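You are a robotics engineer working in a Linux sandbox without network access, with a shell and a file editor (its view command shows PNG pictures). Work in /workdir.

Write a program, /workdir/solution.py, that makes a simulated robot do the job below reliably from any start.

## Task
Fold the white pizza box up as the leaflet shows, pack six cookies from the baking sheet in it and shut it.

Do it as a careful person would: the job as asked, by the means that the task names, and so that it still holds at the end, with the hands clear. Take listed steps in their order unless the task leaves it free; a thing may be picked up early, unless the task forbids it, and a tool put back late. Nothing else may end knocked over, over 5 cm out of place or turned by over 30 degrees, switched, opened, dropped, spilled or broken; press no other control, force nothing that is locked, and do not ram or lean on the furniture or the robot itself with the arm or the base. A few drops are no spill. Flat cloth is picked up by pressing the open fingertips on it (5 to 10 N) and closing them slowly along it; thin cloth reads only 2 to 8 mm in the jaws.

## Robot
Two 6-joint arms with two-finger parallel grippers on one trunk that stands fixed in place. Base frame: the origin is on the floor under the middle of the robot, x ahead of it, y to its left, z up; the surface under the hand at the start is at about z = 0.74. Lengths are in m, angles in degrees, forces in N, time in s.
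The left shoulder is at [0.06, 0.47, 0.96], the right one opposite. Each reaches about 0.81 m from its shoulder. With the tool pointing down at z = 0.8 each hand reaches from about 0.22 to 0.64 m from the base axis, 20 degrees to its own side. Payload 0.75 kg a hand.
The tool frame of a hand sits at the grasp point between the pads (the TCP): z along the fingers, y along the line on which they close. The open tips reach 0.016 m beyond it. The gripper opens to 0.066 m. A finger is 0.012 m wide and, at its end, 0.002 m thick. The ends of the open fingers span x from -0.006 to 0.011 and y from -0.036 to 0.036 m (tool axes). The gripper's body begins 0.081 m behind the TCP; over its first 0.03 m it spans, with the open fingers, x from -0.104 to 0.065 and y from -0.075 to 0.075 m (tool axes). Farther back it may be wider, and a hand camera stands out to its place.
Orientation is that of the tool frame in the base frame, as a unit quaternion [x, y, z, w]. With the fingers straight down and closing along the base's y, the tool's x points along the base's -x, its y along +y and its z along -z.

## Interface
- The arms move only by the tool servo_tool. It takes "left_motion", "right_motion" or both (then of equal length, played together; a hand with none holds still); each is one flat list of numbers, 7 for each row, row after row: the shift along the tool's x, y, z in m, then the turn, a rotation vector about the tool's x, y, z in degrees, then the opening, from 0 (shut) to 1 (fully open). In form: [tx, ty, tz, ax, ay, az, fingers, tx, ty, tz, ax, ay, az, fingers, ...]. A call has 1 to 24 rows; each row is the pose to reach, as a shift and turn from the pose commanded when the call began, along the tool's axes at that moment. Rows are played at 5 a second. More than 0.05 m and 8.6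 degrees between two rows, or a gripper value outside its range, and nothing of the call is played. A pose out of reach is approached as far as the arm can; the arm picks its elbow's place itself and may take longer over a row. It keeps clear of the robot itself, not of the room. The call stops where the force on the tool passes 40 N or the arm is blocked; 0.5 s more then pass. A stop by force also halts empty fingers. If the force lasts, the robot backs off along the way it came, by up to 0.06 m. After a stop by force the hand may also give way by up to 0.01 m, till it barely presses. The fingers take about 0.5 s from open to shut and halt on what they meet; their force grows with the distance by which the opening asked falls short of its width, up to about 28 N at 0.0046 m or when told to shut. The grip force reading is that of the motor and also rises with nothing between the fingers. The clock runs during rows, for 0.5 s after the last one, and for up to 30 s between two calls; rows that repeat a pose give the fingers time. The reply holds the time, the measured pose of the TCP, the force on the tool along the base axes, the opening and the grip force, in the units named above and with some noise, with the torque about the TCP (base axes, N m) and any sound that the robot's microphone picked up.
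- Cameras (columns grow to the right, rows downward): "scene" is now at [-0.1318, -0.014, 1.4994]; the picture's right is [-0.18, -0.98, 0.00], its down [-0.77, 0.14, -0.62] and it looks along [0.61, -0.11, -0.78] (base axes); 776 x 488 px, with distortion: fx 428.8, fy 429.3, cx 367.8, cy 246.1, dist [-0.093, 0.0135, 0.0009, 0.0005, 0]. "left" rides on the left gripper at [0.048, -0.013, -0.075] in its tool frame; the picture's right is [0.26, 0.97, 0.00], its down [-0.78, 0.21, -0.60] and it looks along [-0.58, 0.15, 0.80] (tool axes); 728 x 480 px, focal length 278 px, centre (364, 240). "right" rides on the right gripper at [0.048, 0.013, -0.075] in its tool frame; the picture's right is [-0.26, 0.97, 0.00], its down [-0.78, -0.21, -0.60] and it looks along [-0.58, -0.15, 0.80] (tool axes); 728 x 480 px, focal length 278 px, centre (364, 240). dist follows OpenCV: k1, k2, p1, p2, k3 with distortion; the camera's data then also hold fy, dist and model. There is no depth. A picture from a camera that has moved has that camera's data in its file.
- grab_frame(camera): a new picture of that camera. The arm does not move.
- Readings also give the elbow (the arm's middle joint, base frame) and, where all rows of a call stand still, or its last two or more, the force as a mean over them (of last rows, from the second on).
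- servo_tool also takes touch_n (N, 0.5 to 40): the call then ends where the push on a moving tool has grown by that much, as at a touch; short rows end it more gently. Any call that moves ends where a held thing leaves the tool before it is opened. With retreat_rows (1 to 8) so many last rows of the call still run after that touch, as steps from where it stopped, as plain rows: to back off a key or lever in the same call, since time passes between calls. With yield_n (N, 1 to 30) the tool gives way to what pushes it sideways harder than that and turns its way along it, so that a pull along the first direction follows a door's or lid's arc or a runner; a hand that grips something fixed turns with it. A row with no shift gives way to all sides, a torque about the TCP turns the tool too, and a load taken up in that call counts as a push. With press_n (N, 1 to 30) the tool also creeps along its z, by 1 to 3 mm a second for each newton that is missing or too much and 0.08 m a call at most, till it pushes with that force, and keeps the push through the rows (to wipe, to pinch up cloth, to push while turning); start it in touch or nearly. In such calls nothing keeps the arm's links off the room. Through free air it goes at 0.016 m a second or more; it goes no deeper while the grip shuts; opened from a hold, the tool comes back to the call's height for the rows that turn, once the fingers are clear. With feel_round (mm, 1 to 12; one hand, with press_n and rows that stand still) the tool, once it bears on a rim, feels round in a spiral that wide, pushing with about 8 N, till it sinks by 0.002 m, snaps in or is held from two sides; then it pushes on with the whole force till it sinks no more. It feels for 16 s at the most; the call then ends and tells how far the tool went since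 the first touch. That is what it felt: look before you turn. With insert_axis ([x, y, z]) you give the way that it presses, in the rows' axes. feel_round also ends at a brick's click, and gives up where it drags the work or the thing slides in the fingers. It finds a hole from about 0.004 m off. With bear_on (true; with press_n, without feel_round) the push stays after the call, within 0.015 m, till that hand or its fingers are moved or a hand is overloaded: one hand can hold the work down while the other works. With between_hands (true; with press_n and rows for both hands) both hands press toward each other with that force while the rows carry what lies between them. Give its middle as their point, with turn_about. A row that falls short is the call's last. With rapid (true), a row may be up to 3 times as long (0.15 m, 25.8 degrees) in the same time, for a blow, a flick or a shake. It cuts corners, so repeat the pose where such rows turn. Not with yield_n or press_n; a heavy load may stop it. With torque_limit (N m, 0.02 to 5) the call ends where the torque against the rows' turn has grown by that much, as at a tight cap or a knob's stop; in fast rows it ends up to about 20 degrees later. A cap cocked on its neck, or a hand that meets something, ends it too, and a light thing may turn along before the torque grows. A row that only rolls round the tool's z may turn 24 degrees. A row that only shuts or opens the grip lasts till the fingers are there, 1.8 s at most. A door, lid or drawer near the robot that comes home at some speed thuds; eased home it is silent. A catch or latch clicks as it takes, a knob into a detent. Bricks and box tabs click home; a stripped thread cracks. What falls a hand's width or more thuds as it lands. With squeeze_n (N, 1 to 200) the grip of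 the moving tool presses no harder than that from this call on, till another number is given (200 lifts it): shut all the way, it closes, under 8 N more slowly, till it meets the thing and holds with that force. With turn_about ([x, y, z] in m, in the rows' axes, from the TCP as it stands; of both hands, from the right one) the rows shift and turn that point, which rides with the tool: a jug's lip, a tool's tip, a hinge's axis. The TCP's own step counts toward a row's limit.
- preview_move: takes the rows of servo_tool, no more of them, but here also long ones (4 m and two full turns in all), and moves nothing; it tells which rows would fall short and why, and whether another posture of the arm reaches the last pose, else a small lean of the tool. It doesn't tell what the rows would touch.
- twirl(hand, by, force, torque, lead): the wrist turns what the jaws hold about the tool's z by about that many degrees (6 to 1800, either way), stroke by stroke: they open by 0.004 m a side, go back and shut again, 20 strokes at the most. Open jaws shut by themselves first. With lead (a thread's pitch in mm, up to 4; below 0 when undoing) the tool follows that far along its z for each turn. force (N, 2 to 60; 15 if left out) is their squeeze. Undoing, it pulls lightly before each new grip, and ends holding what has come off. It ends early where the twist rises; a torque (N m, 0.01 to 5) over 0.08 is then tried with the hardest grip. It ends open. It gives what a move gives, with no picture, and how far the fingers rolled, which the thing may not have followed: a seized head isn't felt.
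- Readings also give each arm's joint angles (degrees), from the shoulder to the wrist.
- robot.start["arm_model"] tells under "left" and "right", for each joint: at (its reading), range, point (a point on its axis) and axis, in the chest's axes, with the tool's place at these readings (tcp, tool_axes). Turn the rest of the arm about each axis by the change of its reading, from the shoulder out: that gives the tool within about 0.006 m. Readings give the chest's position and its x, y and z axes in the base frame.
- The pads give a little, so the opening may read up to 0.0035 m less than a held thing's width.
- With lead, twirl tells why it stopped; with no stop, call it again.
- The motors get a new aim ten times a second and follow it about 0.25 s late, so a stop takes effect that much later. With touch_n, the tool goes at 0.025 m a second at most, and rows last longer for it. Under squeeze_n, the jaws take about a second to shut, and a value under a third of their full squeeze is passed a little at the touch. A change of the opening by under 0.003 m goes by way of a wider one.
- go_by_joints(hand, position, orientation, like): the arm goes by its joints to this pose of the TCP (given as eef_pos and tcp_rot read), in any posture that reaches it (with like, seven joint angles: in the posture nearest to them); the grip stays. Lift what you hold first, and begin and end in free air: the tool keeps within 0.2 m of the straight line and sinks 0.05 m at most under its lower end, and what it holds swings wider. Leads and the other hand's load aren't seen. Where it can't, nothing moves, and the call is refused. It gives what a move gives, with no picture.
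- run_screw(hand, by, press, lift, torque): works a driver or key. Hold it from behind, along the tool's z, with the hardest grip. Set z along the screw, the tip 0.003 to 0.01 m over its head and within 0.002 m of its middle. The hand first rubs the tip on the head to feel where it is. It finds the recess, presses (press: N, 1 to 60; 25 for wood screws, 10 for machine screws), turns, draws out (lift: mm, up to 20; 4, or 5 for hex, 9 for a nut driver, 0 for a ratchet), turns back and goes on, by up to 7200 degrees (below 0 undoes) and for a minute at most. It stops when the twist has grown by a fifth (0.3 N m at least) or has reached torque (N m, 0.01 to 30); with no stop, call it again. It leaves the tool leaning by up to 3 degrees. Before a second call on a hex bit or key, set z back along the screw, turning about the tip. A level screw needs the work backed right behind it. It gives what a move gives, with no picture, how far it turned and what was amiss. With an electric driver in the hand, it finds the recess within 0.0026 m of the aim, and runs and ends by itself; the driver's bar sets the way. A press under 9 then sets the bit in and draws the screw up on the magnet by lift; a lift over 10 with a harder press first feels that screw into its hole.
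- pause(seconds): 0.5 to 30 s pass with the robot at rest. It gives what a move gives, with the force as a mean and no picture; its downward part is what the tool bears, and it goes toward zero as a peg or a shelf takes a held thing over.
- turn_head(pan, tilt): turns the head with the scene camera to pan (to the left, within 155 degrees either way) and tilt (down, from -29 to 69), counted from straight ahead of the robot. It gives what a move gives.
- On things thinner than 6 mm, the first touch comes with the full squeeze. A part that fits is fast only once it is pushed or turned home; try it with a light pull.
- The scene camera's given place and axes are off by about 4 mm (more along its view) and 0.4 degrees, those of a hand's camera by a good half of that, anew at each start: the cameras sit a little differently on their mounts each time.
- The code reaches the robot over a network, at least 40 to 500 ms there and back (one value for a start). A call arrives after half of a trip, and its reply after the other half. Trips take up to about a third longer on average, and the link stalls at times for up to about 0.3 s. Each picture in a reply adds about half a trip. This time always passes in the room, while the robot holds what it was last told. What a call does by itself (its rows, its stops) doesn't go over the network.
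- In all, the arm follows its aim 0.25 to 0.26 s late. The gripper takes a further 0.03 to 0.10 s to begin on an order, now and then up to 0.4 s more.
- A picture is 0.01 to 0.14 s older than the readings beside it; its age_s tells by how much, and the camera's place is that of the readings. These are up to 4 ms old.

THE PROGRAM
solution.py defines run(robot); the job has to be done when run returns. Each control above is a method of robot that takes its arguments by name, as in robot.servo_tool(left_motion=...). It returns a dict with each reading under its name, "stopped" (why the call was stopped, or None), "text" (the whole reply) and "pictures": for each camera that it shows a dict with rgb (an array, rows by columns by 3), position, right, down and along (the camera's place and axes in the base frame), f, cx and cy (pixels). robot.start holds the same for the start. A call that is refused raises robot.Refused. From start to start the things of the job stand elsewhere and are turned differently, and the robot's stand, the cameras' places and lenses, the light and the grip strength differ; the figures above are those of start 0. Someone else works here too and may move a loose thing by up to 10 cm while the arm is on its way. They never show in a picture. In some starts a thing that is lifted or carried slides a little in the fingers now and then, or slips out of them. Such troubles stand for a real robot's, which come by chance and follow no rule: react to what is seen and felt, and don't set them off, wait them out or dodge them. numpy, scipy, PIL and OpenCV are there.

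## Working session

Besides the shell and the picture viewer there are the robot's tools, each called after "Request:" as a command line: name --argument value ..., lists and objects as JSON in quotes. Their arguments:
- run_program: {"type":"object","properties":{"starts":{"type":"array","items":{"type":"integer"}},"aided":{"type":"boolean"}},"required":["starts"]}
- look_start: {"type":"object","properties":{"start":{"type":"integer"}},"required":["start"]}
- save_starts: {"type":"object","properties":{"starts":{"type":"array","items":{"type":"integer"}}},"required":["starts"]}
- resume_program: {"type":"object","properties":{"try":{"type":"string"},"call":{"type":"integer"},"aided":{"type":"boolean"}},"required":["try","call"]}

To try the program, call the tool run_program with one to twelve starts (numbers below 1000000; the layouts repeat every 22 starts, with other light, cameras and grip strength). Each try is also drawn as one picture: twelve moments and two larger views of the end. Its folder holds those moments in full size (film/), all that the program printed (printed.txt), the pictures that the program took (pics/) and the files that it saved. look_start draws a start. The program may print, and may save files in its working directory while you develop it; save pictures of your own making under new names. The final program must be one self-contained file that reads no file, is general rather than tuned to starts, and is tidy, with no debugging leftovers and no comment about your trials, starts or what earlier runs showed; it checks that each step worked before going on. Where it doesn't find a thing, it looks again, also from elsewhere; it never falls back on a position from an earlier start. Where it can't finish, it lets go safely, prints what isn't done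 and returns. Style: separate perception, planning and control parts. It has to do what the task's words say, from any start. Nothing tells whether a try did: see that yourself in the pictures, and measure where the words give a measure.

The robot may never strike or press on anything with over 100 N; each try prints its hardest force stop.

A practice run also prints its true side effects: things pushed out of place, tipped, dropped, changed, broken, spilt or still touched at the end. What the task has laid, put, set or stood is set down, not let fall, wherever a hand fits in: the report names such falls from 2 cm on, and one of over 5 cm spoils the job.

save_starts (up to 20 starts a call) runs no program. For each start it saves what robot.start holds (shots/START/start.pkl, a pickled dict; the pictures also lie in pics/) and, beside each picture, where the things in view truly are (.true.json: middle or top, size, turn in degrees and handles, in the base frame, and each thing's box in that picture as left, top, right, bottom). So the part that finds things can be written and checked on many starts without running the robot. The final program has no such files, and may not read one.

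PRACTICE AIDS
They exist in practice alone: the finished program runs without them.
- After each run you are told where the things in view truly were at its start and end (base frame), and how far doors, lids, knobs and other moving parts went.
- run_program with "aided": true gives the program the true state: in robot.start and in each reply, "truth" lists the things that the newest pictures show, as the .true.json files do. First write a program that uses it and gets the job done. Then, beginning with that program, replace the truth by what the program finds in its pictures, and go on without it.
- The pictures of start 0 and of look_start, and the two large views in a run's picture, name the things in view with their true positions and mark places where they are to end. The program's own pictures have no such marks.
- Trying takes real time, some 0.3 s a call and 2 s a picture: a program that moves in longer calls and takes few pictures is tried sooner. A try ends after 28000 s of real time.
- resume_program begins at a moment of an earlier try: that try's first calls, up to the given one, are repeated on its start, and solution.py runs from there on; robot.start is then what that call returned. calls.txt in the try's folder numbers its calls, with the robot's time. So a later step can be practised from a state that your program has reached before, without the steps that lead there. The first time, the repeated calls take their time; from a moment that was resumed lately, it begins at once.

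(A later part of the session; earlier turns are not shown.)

View /workdir/v/a.png

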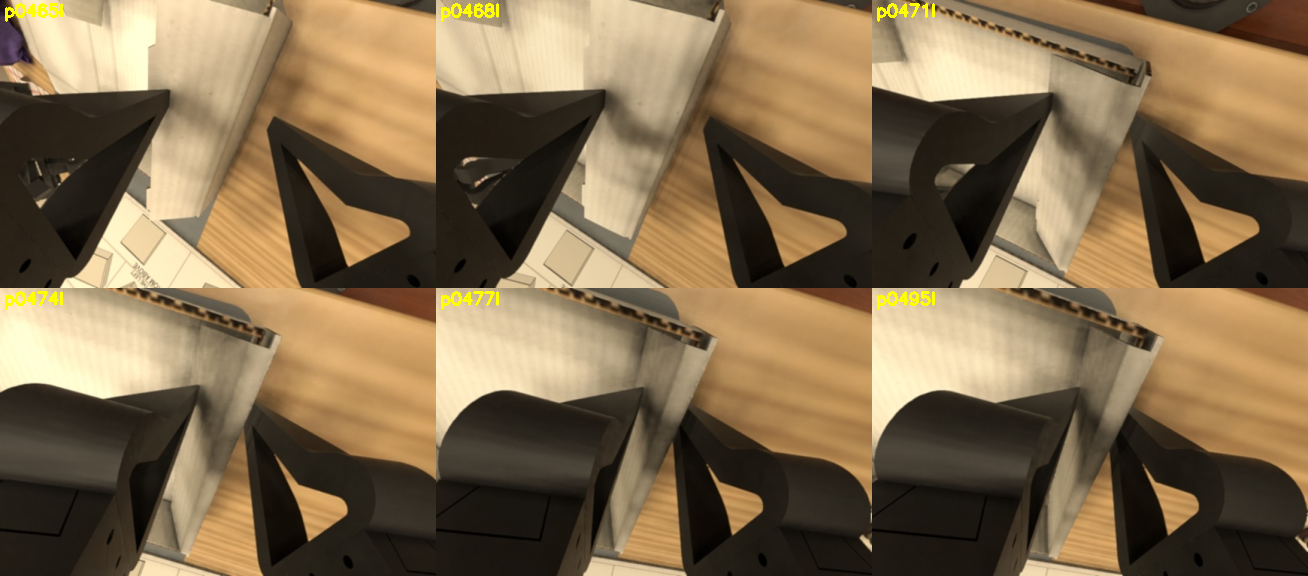

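```bash
cd /workdir && ls && wc -l src/*.py && cat src/e_job.py
```

```text
__pycache__
build.py
dev.py
dev2.py
dev3.py
devrun.py
dry.py
dry2.py
ed.py
exp1.py
job.py
lay.py
lg
lg2
lib.py
log.txt
main_dev.py
mon.py
mon2.py
pics
pt.py
rect.py
runs
shots
skills.py
solution.py
src
start0
t1.py
t10.py
t11.py
t12.py
t13.py
t2.py
t20.py
t21.py
t22.py
t23.py
t24.py
t25.py
t26.py
t27.py
t28.py
t3.py
t30.py
t31.py
t4.py
t5.py
t6.py
t7.py
t8.py
t9.py
v
variant.py
vis.py
   188 src/a_geometry.py
   567 src/b_perception.py
   316 src/c_control.py
   516 src/d_planning.py
   563 src/e_job.py
  2150 total

# ============================================================================
# The job
# ============================================================================

# Ways to start a flat flap, tried in turn: how far the outer finger dips (degrees) and the hand pulls inward (mm).
FIRST_LIFTS = [(2.6, 4), (2.6, 5.5), (1.8, 4), (3.3, 4), (2.6, 0), (1.8, 8), (1.1, 4)]


class Unfinished(Exception):
    """A step could not be done in several tries."""


def front_guesses():
    """Shapes of the front wall with the inner wall anywhere from straight to rolled in."""
    return [{"front": front, "rim": bend * (0.4 + bend / 1700), "inner": bend * (0.6 - bend / 1700)}
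            for front in range(0, 96, 5) for bend in range(0, 181, 10) if front > 25 or bend < 30]


def lid_guesses(flap, lowest=0, highest=186):
    """Shapes of the back wall and the lid, whose flap stands square once it is inside the tray."""
    return [{"lid": lid, "back": back, "flap": flap if back + lid < 170 else 90}
            for back in range(0, 91, 5) for lid in range(-6, 97, 4) if lowest <= back + lid <= highest]


class Job:
    def __init__(self, robot):
        self.link = Link(robot)
        self.arms = self.left, self.right = Arm(self.link, "left"), Arm(self.link, "right")
        self.eyes = Eyes(self.link, self.arms)
        self.planner = Planner(self.eyes.table, self.left, self.right)
        self.misses = Counter()
        self.tray_placed = False

    @property
    def box(self):
        return self.eyes.box

    def angle(self, *names):
        return sum(self.box.angles[name] for name in names)

    def run(self):
        self.survey()
        self.calibrate()
        for name in sorted(SIDES, key=lambda side: self.raising_cost(side, self.box)):
            self.fold_up(name, 74)
        for name in ("left back ear", "right back ear", "left front ear", "right front ear"):
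            self.fold_ear(name)
        self.fold_front()
        for name, goal in (("left wing", 88), ("flap", 52), ("right wing", 88)):
            self.fold_up(name, goal)
        self.pack()
        self.close_lid()

    # --- trying, looking and getting about ---

    def persist(self, what, done, act, tries, guesses=tuple):
        """Act until `done`; after a setback get clear, look afresh with these guesses, and go on from there."""
        for _ in range(tries):
            if done():
                return
            try:
                act()
            except Setback as setback:
                print(f"{what}: {setback}")
                self.stand_clear()
                self.look_afresh(what, guesses())
        if not done():
            raise Unfinished(what)

    def stand_clear(self):
        for arm in self.arms:
            if not arm.parked:
                arm.withdraw()
        for arm in self.arms * 2:
            with contextlib.suppress(Setback):
                self.park(arm)

    def look_afresh(self, what, guesses):
        others = [angles_between(name, -2, 100, 4) for name in CREASES if self.angle(name) > 3
                  and name not in ("rim", "inner") and "ear" not in name
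                  and not any(name in options[0] for options in guesses)]
        for y, more in ((None, []), (0, []), (200, []), (None, others), (100, others)):
            with contextlib.suppress(Setback):
                if y is not None:
                    height = (self.box.top() - TABLE) / MM + 90
                    plan = self.planner.leaning(self.right, self.box, [(x, y, height) for x in (0, 50, -50)], (180, 0))
                    self.travel(self.right, plan.poses(self.box)[0])
                self.eyes.look(None if y is None else self.right, list(guesses) + more, 6)
                return
        raise Unfinished(f"{what}: the box cannot be made out")

    def travel(self, arm, pose, hold=1):
        height = TABLE + 0.25 if self.box is None else max(TABLE + 0.09, self.box.top() + 0.045)
        arm.travel(pose, height, hold)

    def park(self, arm):
        if not arm.parked:
            side = 1 if arm is self.left else -1
            self.travel(arm, Pose(vec(0.29, side * 0.46, 0.99), rot_z(-side * 30) @ DOWN, press=0), hold=0)
            arm.parked = True

    def make_way_for(self, arm):
        self.park(self.left if arm is self.right else self.right)

    def approach(self, plan, hover=None, alone=True):
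        """Go to a plan's first pose, look again from there, and give its poses for the box as it is now."""
        if plan.cost >= 100:
            raise Setback("out of reach")
        if alone:
            self.make_way_for(plan.arm)
        for _ in range(3):
            before = self.box
            self.travel(plan.arm, (hover(before) if hover else plan.poses(before)[0])._replace(press=0))
            self.eyes.look(plan.arm)
            poses = plan.poses(self.box)
            if math.dist(before.middle, self.box.middle) < 0.012 and abs(before.yaw - self.box.yaw) < 4:
                return poses
            if self.planner.strain(plan.arm, poses) > max(plan.cost, 10) + 15:
                break
        raise Setback("the box has been moved")

    def pinch(self, arm, pose, squeeze=200):
        arm.reach(pose._replace(press=0))
        if not 0.3 * MM < arm.shut(squeeze) < 6 * MM:
            raise Setback("the fingers missed the card")

    def arrange(self, cost_at):
        """Move the box, if need be, to where the next manoeuvre is easy."""
        plan = self.planner.place(self.box, cost_at)
        if plan is None:
            return
        arm, poses = plan.arm, self.approach(plan)
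        if poses[1].press:
            arm.move([shifted(poses[1], UP * 8 * MM, press=0), shifted(poses[1], UP * MM, press=6, lever=0)])
            arm.move([shifted(poses[2], UP * MM, press=6)], step=0.006, hold=3)
            arm.move([shifted(arm.aim(), UP * rise, press=0) for rise in (0.004, 0.05)], hold=0)
            shift, spin = poses[2].tip - poses[1].tip, 0
        else:
            self.pinch(arm, poses[1])
            arm.move([shifted(poses[2], UP * MM, opening=0)], step=0.012, swing=3)
            arm.let_go(0.05, 0.04)
            spin = turn_of(poses[2].axes @ poses[1].axes.T)[2]
            shift = poses[2].tip + rot_z(spin) @ (self.box.middle - poses[1].tip) - self.box.middle
        self.eyes.box = self.box.placed(self.box.x + shift[0], self.box.y + shift[1], self.box.yaw + spin)
        self.eyes.look(arm, give=5)

    # --- finding the blank and calibrating the arms ---

    def survey(self):
        for arm in self.arms:
            self.park(arm)
        for pan, tilt in ((-12, 54), (15, 54), (-35, 54), (-12, 42)):
            self.link.call("turn_head", pan=pan, tilt=tilt)
            if self.eyes.find_blank():
                return
        raise Unfinished("finding the flat box")

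    def calibrate(self):
        stations = {self.right: ([(0, 30, 190, 0, 0), (20, -60, 110, 0, 0), (-50, 20, 110, 70, 15), (40, 60, 110, -60, 0),
                                  (-30, 240, 110, -100, 0), (-20, 150, 120, 180, 10)], 30),
                    self.left: ([(0, -150, 190, 90, 0), (30, -190, 120, 90, 0), (0, -120, 120, 140, 25),
                                 (50, -150, 120, 40, 10), (0, -80, 140, 180, 15)], -128)}
        for arm, (views, tap_y) in stations.items():
            todo, calibration = itertools.cycle(views), self.eyes.calibrations[arm]
            self.persist(f"calibrating the {arm.hand} arm", lambda: len(calibration.sights) >= len(views) - 1,
                         lambda: self.take_sight(arm, *next(todo)), 12)
            self.persist(f"touching down with the {arm.hand} hand", lambda: calibration.taps,
                         lambda: self.take_tap(arm, tap_y), 3)

    def take_sight(self, arm, x, y, z, yaw, lean):
        points = [(x + dx, y + dy, z) for dy in (0, 40, -40) for dx in (0, 45, -45)]
        plan = self.planner.leaning(arm, self.box, points, [yaw + 180], lean)
        if plan.cost < 30:
            self.make_way_for(arm)
            self.travel(arm, plan.poses(self.box)[0]._replace(opening=OPEN))
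            before = self.box
            self.eyes.look()
            if math.dist(before.middle, self.box.middle) < 3 * MM and abs(before.yaw - self.box.yaw) < 0.7:
                self.eyes.box = before
            self.eyes.sight(arm)

    def take_tap(self, arm, y):
        down = self.approach(self.planner.pin(arm, self.box, y))[1]
        arm.move([shifted(down, UP * 9 * MM, press=0)])
        for depth in vec(0, 4, 8) * MM:
            arm.move([shifted(down, -UP * depth, press=12, lever=0)], step=0.005, hold=2)
            if arm.true_pose().tip[2] > down.tip[2] - depth - 3 * MM:
                break
        self.eyes.calibrations[arm].tap(down.tip[2])
        arm.move([shifted(down, UP * rise, press=0) for rise in (0.004, 0.03)])

    # --- sides, wings and flap ---

    def raising_cost(self, name, box):
        cost = self.planner.lever(box, name).cost if box.angles[name] < 48 else 0
        if name != "flap":
            cost += self.planner.overbend(box.bent({name: max(60, box.angles[name])}), name, quick=True).cost
        return cost

    def fold_up(self, name, goal):
        def act():
            now = self.angle(name)
            if now >= 72 and "wing" in name:
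                self.arrange(lambda box: self.planner.flatten(box, name).cost)
                return self.flatten(name)
            self.arrange(functools.partial(self.raising_cost, name))
            plan = self.planner.overbend(self.box, name) if now >= 48 else None
            if plan and now >= plan.option[1] - 17:
                return self.overbend(plan, name)
            return self.lever_up(name)

        self.persist(f"folding the {name} up", lambda: self.angle(name) >= goal, act, 16,
                     lambda: [angles_between(name, 0, 110)])

    def lever_up(self, name):
        plan = self.planner.lever(self.box, name)
        arm, lever = plan.arm, Lever(self.box, name, plan.option[1:])
        hover = lever.pose(0, OPEN, 0.012)
        here = arm.aim()
        if math.dist(here.tip, hover.tip) > 0.04 or np.linalg.norm(turn_of(here.axes.T @ hover.axes)) > 10:
            self.approach(plan, lambda box: Lever(box, name, plan.option[1:]).pose(0, OPEN, 0.02))
            lever = Lever(self.box, name, plan.option[1:])
        try:
            self.stroke(arm, lever, name)
        except Stopped:
            self.misses[name, "force"] += 1
        here = arm.aim()
        arm.move([shifted(here, UP * 4 * MM, press=0), shifted(here, UP * 6 * MM, opening=OPEN),
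                  lever.pose(0, OPEN, 0.012)], hold=0)
        highest = 14 if lever.angle < 3 else 50 if lever.angle < 12 else 85
        self.eyes.look(arm, [angles_between(name, max(0, lever.angle - 5), highest, 2)])
        self.misses[name] += self.angle(name) < 3

    def stroke(self, arm, lever, name):
        """One roll of the hand; the flap springs part of the way back after it."""
        flat, low = lever.angle < 3, lever.angle < 7.5
        dip, nudge = FIRST_LIFTS[self.misses[name] % len(FIRST_LIFTS)]
        roll = -dip if flat else -2.4 if low else -1.7
        press = (17 if flat else 16 if low else 15) * max(0.7, 0.88 ** self.misses[name, "force"])
        self.seat(arm, lever, roll, press)
        far = lever.axes[:, 0] @ outward(arm, lever.origin)
        inward = MM * (nudge + 2 * far if flat else 2 + 2 * max(0, far) * low)
        peak = 24 + lever.angle if flat else 95 if lever.angle < 12 else 125
        rolls, widths, _ = lever.stroke(roll, peak, lever.most_roll(arm))
        grip = max(widths[-1] - (0.021 if flat else 0.014), 0.012)

        def pose(angle, shift, force):
            return lever.pose(angle, np.interp(angle, rolls, widths), 0, shift)._replace(opening=grip, press=force)

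        def load(angle):
            return press + max(0, angle) * (0.45 if flat else 0.17)

        if flat:
            arm.move([pose(roll, 0, press)], hold=3, squeeze_n=8)
        arm.move([pose(roll, inward, press)], hold=2 if flat else 3, squeeze_n=14 if flat else 9 if low else 7)
        widths = widths + np.clip(arm.width() - widths[0], -4 * MM, 4 * MM)
        end = rolls[-1]
        up = (np.r_[roll + 0.4 * np.arange(1, 7), np.arange(roll + 3.4, end - 0.5, 1.2), end] if flat
              else np.r_[roll + 1, roll + 2.5, np.arange(roll + 4.5, end - 1, 3), end])
        arm.move([pose(angle, inward, load(angle)) for angle in up], hold=1 if flat else 4)
        down = np.linspace(end, roll + 3, int(end / 6) + 2)[1:]
        arm.move([pose(angle, 0, load(angle) * min(1, 0.2 + angle / 20)) for angle in down]
                 + [lever.pose(roll + 3, widths[0], MM)._replace(opening=grip), lever.pose(roll + 3, OPEN, MM)])

    def seat(self, arm, lever, roll, press):
        """Set the open fingers down astride the flap, and find the height at which they press as wanted."""
        arm.reach(lever.pose(roll, OPEN, 5 * MM))
        arm.move([lever.pose(roll, OPEN)._replace(press=0.77 * press)])
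        true = arm.true_pose()
        pin = true.tip - true.axes[:, 1] * lever.sense * (arm.width() / 2 + MM)
        lever.rise = np.clip(pin[2] - lever.origin[2] - HALF_CARD, -3 * MM, 3 * MM)
        for wanted in (0.8 * press, press):
            force = arm.reading("force")[2]
            if wanted == press and press - 1 < force < 30:
                break
            lever.rise += MM * (np.clip((force - 28) / 4, 0, 2) - np.clip((wanted + 1 - force) / 3, 0, 2))
            arm.move([lever.pose(roll, OPEN)._replace(press=press)])

    def overbend(self, plan, name):
        arm, poses = plan.arm, self.approach(plan)
        start, peak = plan.option[1:3]
        self.pinch(arm, poses[1])
        arm.move(poses[2:], step=0.012, swing=6, hold=2)
        self.link.wait(20 if name in SIDES else 12)
        arm.move([pose for pose, angle in zip(poses[:1:-1], np.linspace(peak, start, 9)) if angle > 0.6 * peak], hold=0)
        arm.let_go(0.04, 0.03)
        self.eyes.look(arm, [angles_between(name, 50, 100)])

    def flatten(self, name):
        plan = self.planner.flatten(self.box, name)
        arm, poses = plan.arm, self.approach(plan, lambda box: shifted(plan.poses(box)[0], UP * 0.012))
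        arm.reach(shifted(poses[0], UP * 4 * MM, press=0))
        arm.move(poses[:1])
        arm.move(poses[1:], hold=2)
        self.link.wait(3)
        arm.move([shifted(pose, UP * 4 * MM, press=0) for pose in poses[-2:2:-1]]
                 + [shifted(poses[3], UP * 0.035, press=0)], hold=0)
        self.eyes.look(arm, [angles_between(name, 65, 112)])

    # --- ears and front ---

    def fold_ear(self, name):
        pinned = "back" in name

        def cost_at(box):
            return self.planner.ear(box, name).cost + (self.planner.pin(self.left, box, -150).cost if pinned else 0)

        def act():
            if not (pinned and self.left.press):
                self.unpin()
                self.arrange(cost_at)
            if pinned and not self.left.press:
                down = self.approach(self.planner.pin(self.left, self.box, -150))[1]
                self.left.move([shifted(down, UP * 8 * MM, press=0)])
                self.left.move([shifted(down, UP * MM, press=10, lever=0)], step=0.003)
            plan = self.planner.ear(self.box, name)
            if pinned and plan.cost > 15 and not self.misses[name]:
                self.misses[name] += 1
                return self.unpin()
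            arm, poses = plan.arm, self.approach(plan, alone=not pinned)
            self.pinch(arm, poses[1], 12)
            arm.move(poses[2:], step=0.012, swing=8, hold=2)
            self.link.wait(6)
            swung = np.linspace(self.angle(name), 165, 9)[1:]
            arm.move([pose for pose, angle in zip(poses[2:], swung) if angle > (80 if pinned else 98)][::-1], hold=0)
            arm.let_go(0.03, 0.035)
            self.eyes.look(arm, [angles_between(name, 50, 115)], 5)

        self.persist(f"folding the {name} in", lambda: self.angle(name) >= (76 if pinned else 70), act, 6,
                     lambda: [angles_between(name, 0, 130)])

    def unpin(self):
        if self.left.press:
            here = self.left.aim()
            self.left.move([shifted(here, UP * rise, press=0) for rise in (0.003, 0.07)], hold=0)

    def fold_front(self):
        def act():
            if self.angle("front") < 28:
                self.arrange(lambda box: sum(plan.cost for plan in self.planner.scoop(box)))
                self.scoop_front()
            else:
                self.arrange(lambda box: sum(plan.cost for plan in self.planner.roll(box, quick=True)))
                self.roll_front()

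        self.persist("folding the front wall and locking it",
                     lambda: self.angle("front") > 83 and self.angle("rim", "inner") > 160, act, 9,
                     lambda: [front_guesses()])

    def scoop_front(self):
        lift, scoop = self.planner.scoop(self.box)
        grip = self.approach(lift)[1]
        poses = scoop.poses(self.box)
        self.pinch(self.right, grip)
        grip = grip._replace(opening=0)
        self.right.move([shifted(grip, UP * 0.036)], step=0.012)
        self.travel(self.left, poses[0])
        self.left.move(poses[1:3], step=0.012)
        self.right.move([shifted(grip, UP * MM)], step=0.012)
        self.left.move(poses[3:7], step=0.02)
        self.left.move(poses[7:], step=0.02, hold=3)
        self.left.move([poses[-2], poses[-3], backed(poses[-3], 0.05)], hold=0)
        self.right.let_go(0.055, 0.04)
        self.eyes.look(self.left, [angles_between("front", 0, 70)], 5)

    def roll_front(self):
        hold, roll, lock = self.planner.roll(self.box)
        left, right = self.left, self.right
        grip = self.approach(hold)[1]
        self.pinch(right, grip)
        right.move([shifted(grip, -UP * MM, opening=0, lever=0)], hold=2)
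        self.eyes.look(give=6)
        poses = self.approach(roll, alone=False)
        left.move(poses[1:5], step=0.008, swing=4, squeeze_n=200)
        for first in range(5, len(poses), 2):
            left.push(poses[first:first + 2], step=0.008, swing=4)
        left.push([shifted(poses[-1], -UP * 2 * MM, opening=0)], hold=5)
        for _ in range(2):
            if left.width() > 0.0105:
                left.move([poses[-4]._replace(opening=0.036)], hold=3)
                left.reach(shifted(poses[-4], -UP * 7 * MM, opening=0.036))
                left.push([shifted(pose, -UP * 4 * MM) for pose in poses[-2:]], step=0.005)
                left.shut()
        if not 0.006 < left.width() < 0.0105:
            raise Setback("the inner wall did not roll in")
        right.move([grip._replace(opening=0, press=0)])
        right.let_go(0.055, 0.04)
        self.eyes.box = self.box.bent({"front": 90, "rim": 90, "inner": 88, "left side": 89, "right side": 89})
        with contextlib.suppress(Setback):
            self.eyes.look(right)
        above, down = self.approach(self.planner.lock(self.box, left.body()), alone=False)
        right.reach(shifted(down, UP * 5 * MM, press=0))
        for press in (10, 18, 25):
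            right.move([down._replace(press=press)], hold=2)
        for opening in (0.02, 0.035):
            left.move([left.aim()._replace(opening=opening)], hold=3)
        right.move([down._replace(press=0), shifted(above, UP * 0.01 + self.box.axes[:, 1] * 0.06)])
        left.let_go(0.04, 0.06)
        self.eyes.look(left, [front_guesses()])

    # --- cookies ---

    def packed(self):
        return [top for top in self.eyes.cookies if self.box.holds(top)]

    def pack(self):
        self.persist("placing the tray for packing", lambda: self.tray_placed, self.place_tray, 3)
        self.persist("packing six cookies", lambda: len(self.packed()) >= 6, self.pack_one, 20)

    def place_tray(self):
        self.arrange(lambda box: self.planner.packing_cost(box) + self.planner.closing_cost(box))
        self.tray_placed = True

    def take_stock(self):
        for arm in self.arms:
            self.park(arm)
        self.eyes.count_cookies(self.eyes.look().views[0])

    def pack_one(self):
        """Bring one cookie to the next free place; if neither hand can do so alone, hand it on by way of the tray."""
        self.take_stock()
        inside, slots = self.packed(), slot_tops(self.box)
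        free = [slot for slot in slots if all(math.dist(slot, top) > 0.032 for top in inside)]
        loose = sorted((top for top in self.eyes.cookies if not self.box.holds(top)), key=lambda top: top[1])
        if len(inside) >= 6:
            return
        if not free or not loose:
            raise Setback("no cookie or no room for one can be seen")
        relayed = [top for top in inside if math.dist(top, slots[-1]) < 0.032]
        walls = tray_balls(self.box, [top for top in inside if math.dist(top, slots[-1]) >= 0.032])
        ways = [(self.left, loose[0], free[0], 0), (self.right, loose[0], free[0], 2)]
        ways += [(self.right, top, free[0], -20) for top in relayed] or [(self.left, loose[0], free[-1], 12)]
        best = None
        for arm, top, slot, extra in ways:
            if best is None or best[0] > extra + 5:
                put = self.planner.cookie(arm, slot, walls, range(0, 36, 5))
                lean, _, flip = put.option
                take = self.planner.cookie(arm, top, walls, range(max(0, lean - 15), lean + 16, 5),
                                           [flip] if lean else [180, 0])
                if best is None or extra + put.cost + take.cost < best[0]:
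                    best = extra + put.cost + take.cost, take, top, put, self.box.local(slot)
        self.move_cookie(*best[1:])

    def move_cookie(self, take, top, put, slot):
        arm = take.arm
        self.travel(arm, take.poses(top)[0]._replace(opening=OPEN))
        seen = self.eyes.cookies_near(self.eyes.hand_view(arm)[0], top, 0.07)
        if not seen or math.dist(seen[0], top) > 0.025:
            raise Setback("the cookie is not where it was")
        above, grip = take.poses(seen[0])
        opening = 0.06 if self.box.holds(top) else OPEN
        arm.reach(shifted(grip, UP * 0.025, opening=opening))
        arm.reach(grip._replace(opening=opening))
        if not 0.045 < arm.shut(9, 0.04) < 0.053:
            raise Setback("the cookie is not between the fingers")
        rise = UP * COOKIE_RADIUS * abs(sin(put.option[0] - take.option[0]))
        self.travel(arm, put.poses(self.box.at(*slot) + rise)[0]._replace(opening=None))
        self.set_cookie_down(put, slot, rise)

    def set_cookie_down(self, put, slot, rise):
        arm, before = put.arm, self.box
        view = None
        with contextlib.suppress(Setback):
            view = self.eyes.look(arm).views[1]
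        if arm.width() < 0.044:
            raise Setback("the cookie has slipped out of the fingers")
        top = self.box.at(*slot) + rise
        if math.dist(before.middle, self.box.middle) > 0.012:
            self.travel(arm, put.poses(top)[0]._replace(opening=None))
        elif view:
            held = top + arm.true_pose().tip - put.poses(top)[1].tip
            for seen in self.eyes.cookies_near(view, held, 0.045)[:1]:
                top = top - np.clip(seen - held, -6 * MM, 6 * MM)
        above, down = (pose._replace(opening=None) for pose in put.poses(top))
        arm.move([above], hold=0)
        arm.reach(shifted(down, UP * 7 * MM), step=0.015)
        with contextlib.suppress(Stopped):
            arm.move([down], step=1.5 * MM, touch_n=6)
        here = arm.aim()
        arm.move([here._replace(opening=0.056)], hold=2)
        arm.move([shifted(here, UP * 0.065)], hold=0)

    # --- lid ---

    def close_lid(self):
        flap = self.angle("flap")

        def act():
            if self.angle("back", "lid") < 20:
                self.arrange(self.planner.closing_cost)
            self.anchor()
            if self.angle("back", "lid") < 20:
                self.raise_lid(flap)
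            self.sweep_lid()
            self.tuck_lid(flap)

        self.persist("shutting the lid", lambda: self.angle("back", "lid") > 174 and self.angle("back") > 78, act, 4,
                     lambda: [lid_guesses(flap)])

    def anchor(self):
        down = self.approach(self.planner.anchor(self.box))[1]
        self.left.reach(shifted(down, UP * 5 * MM, press=0))
        self.left.move([down])

    def raise_lid(self, flap):
        poses = self.approach(self.planner.raise_lid(self.box, self.left.body()), alone=False)
        self.pinch(self.right, poses[1], 8)
        self.right.move(poses[2:], step=0.015, swing=5, hold=5)
        self.link.wait(5)
        self.right.move(poses[-2:4:-1], step=0.02, hold=0)
        self.right.let_go(0.03, 0.05)
        self.eyes.box = self.box.bent({"back": 30})
        self.park(self.right)
        self.eyes.look(None, [lid_guesses(flap, 0, 100)])

    def sweep_lid(self):
        poses = self.planner.sweep(self.box).poses(self.box)
        self.travel(self.right, poses[0])
        for part in (poses[1:5], poses[5:8], poses[8:11]):
            self.right.move(part, step=0.015, hold=2)
        here = self.left.aim()
        self.left.move([shifted(here, UP * 3 * MM, press=0),
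                        shifted(here, UP * 0.07 - self.box.axes[:, 1] * 0.08, press=0)], hold=0)
        self.right.move(poses[11:], step=0.01, hold=2)
        self.eyes.box = self.box.bent({"back": 90, "lid": 68})

    def tuck_lid(self, flap):
        left, right = self.left, self.right
        plan = self.planner.tuck(self.box, right.body())
        left.travel(plan.poses(self.box)[0], TABLE + 0.15)
        self.eyes.look(left, [lid_guesses(flap, 120, 169)])
        if self.angle("back", "lid") < 150:
            raise Setback("the wings did not go inside the tray")
        box = self.box
        poses, toward_lid = plan.poses(box), box.axes[:, 1]
        left.move(poses[:1])
        left.reach(poses[1], step=0.008)
        above, low, behind = self.planner.backstop(box, plan.body(box, 3)).poses(box)
        right.move([shifted(backed(right.aim(), 0.03), toward_lid * 0.04)], hold=0)
        right.travel(above, TABLE + 0.11, hold=0)
        right.move([low])
        right.reach(behind, step=0.008)
        left.push(poses[2:3], step=0.005)
        for pose in poses[3:4] + poses[3:]:
            left.push([pose], step=0.005, hold=2)
        self.link.wait(20)
        left.move([shifted(left.aim(), UP * rise) for rise in (0.003, 0.08)], hold=0)
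        right.move([shifted(right.aim(), toward_lid * back + UP * rise) for back, rise in ((0.01, 0), (0.03, 0.08))])
        self.eyes.box = box.bent({"back": 90, "lid": 90, "flap": 90})
        for arm in self.arms:
            self.park(arm)
        self.eyes.look(None, [lid_guesses(flap)])


def run(robot):
    job = Job(robot)
    try:
        job.run()
        print("Done: the box is folded, packed with six cookies and shut.")
    except (Unfinished, Setback) as reason:
        print(f"Not done: {reason}.")
    job.stand_clear()
```

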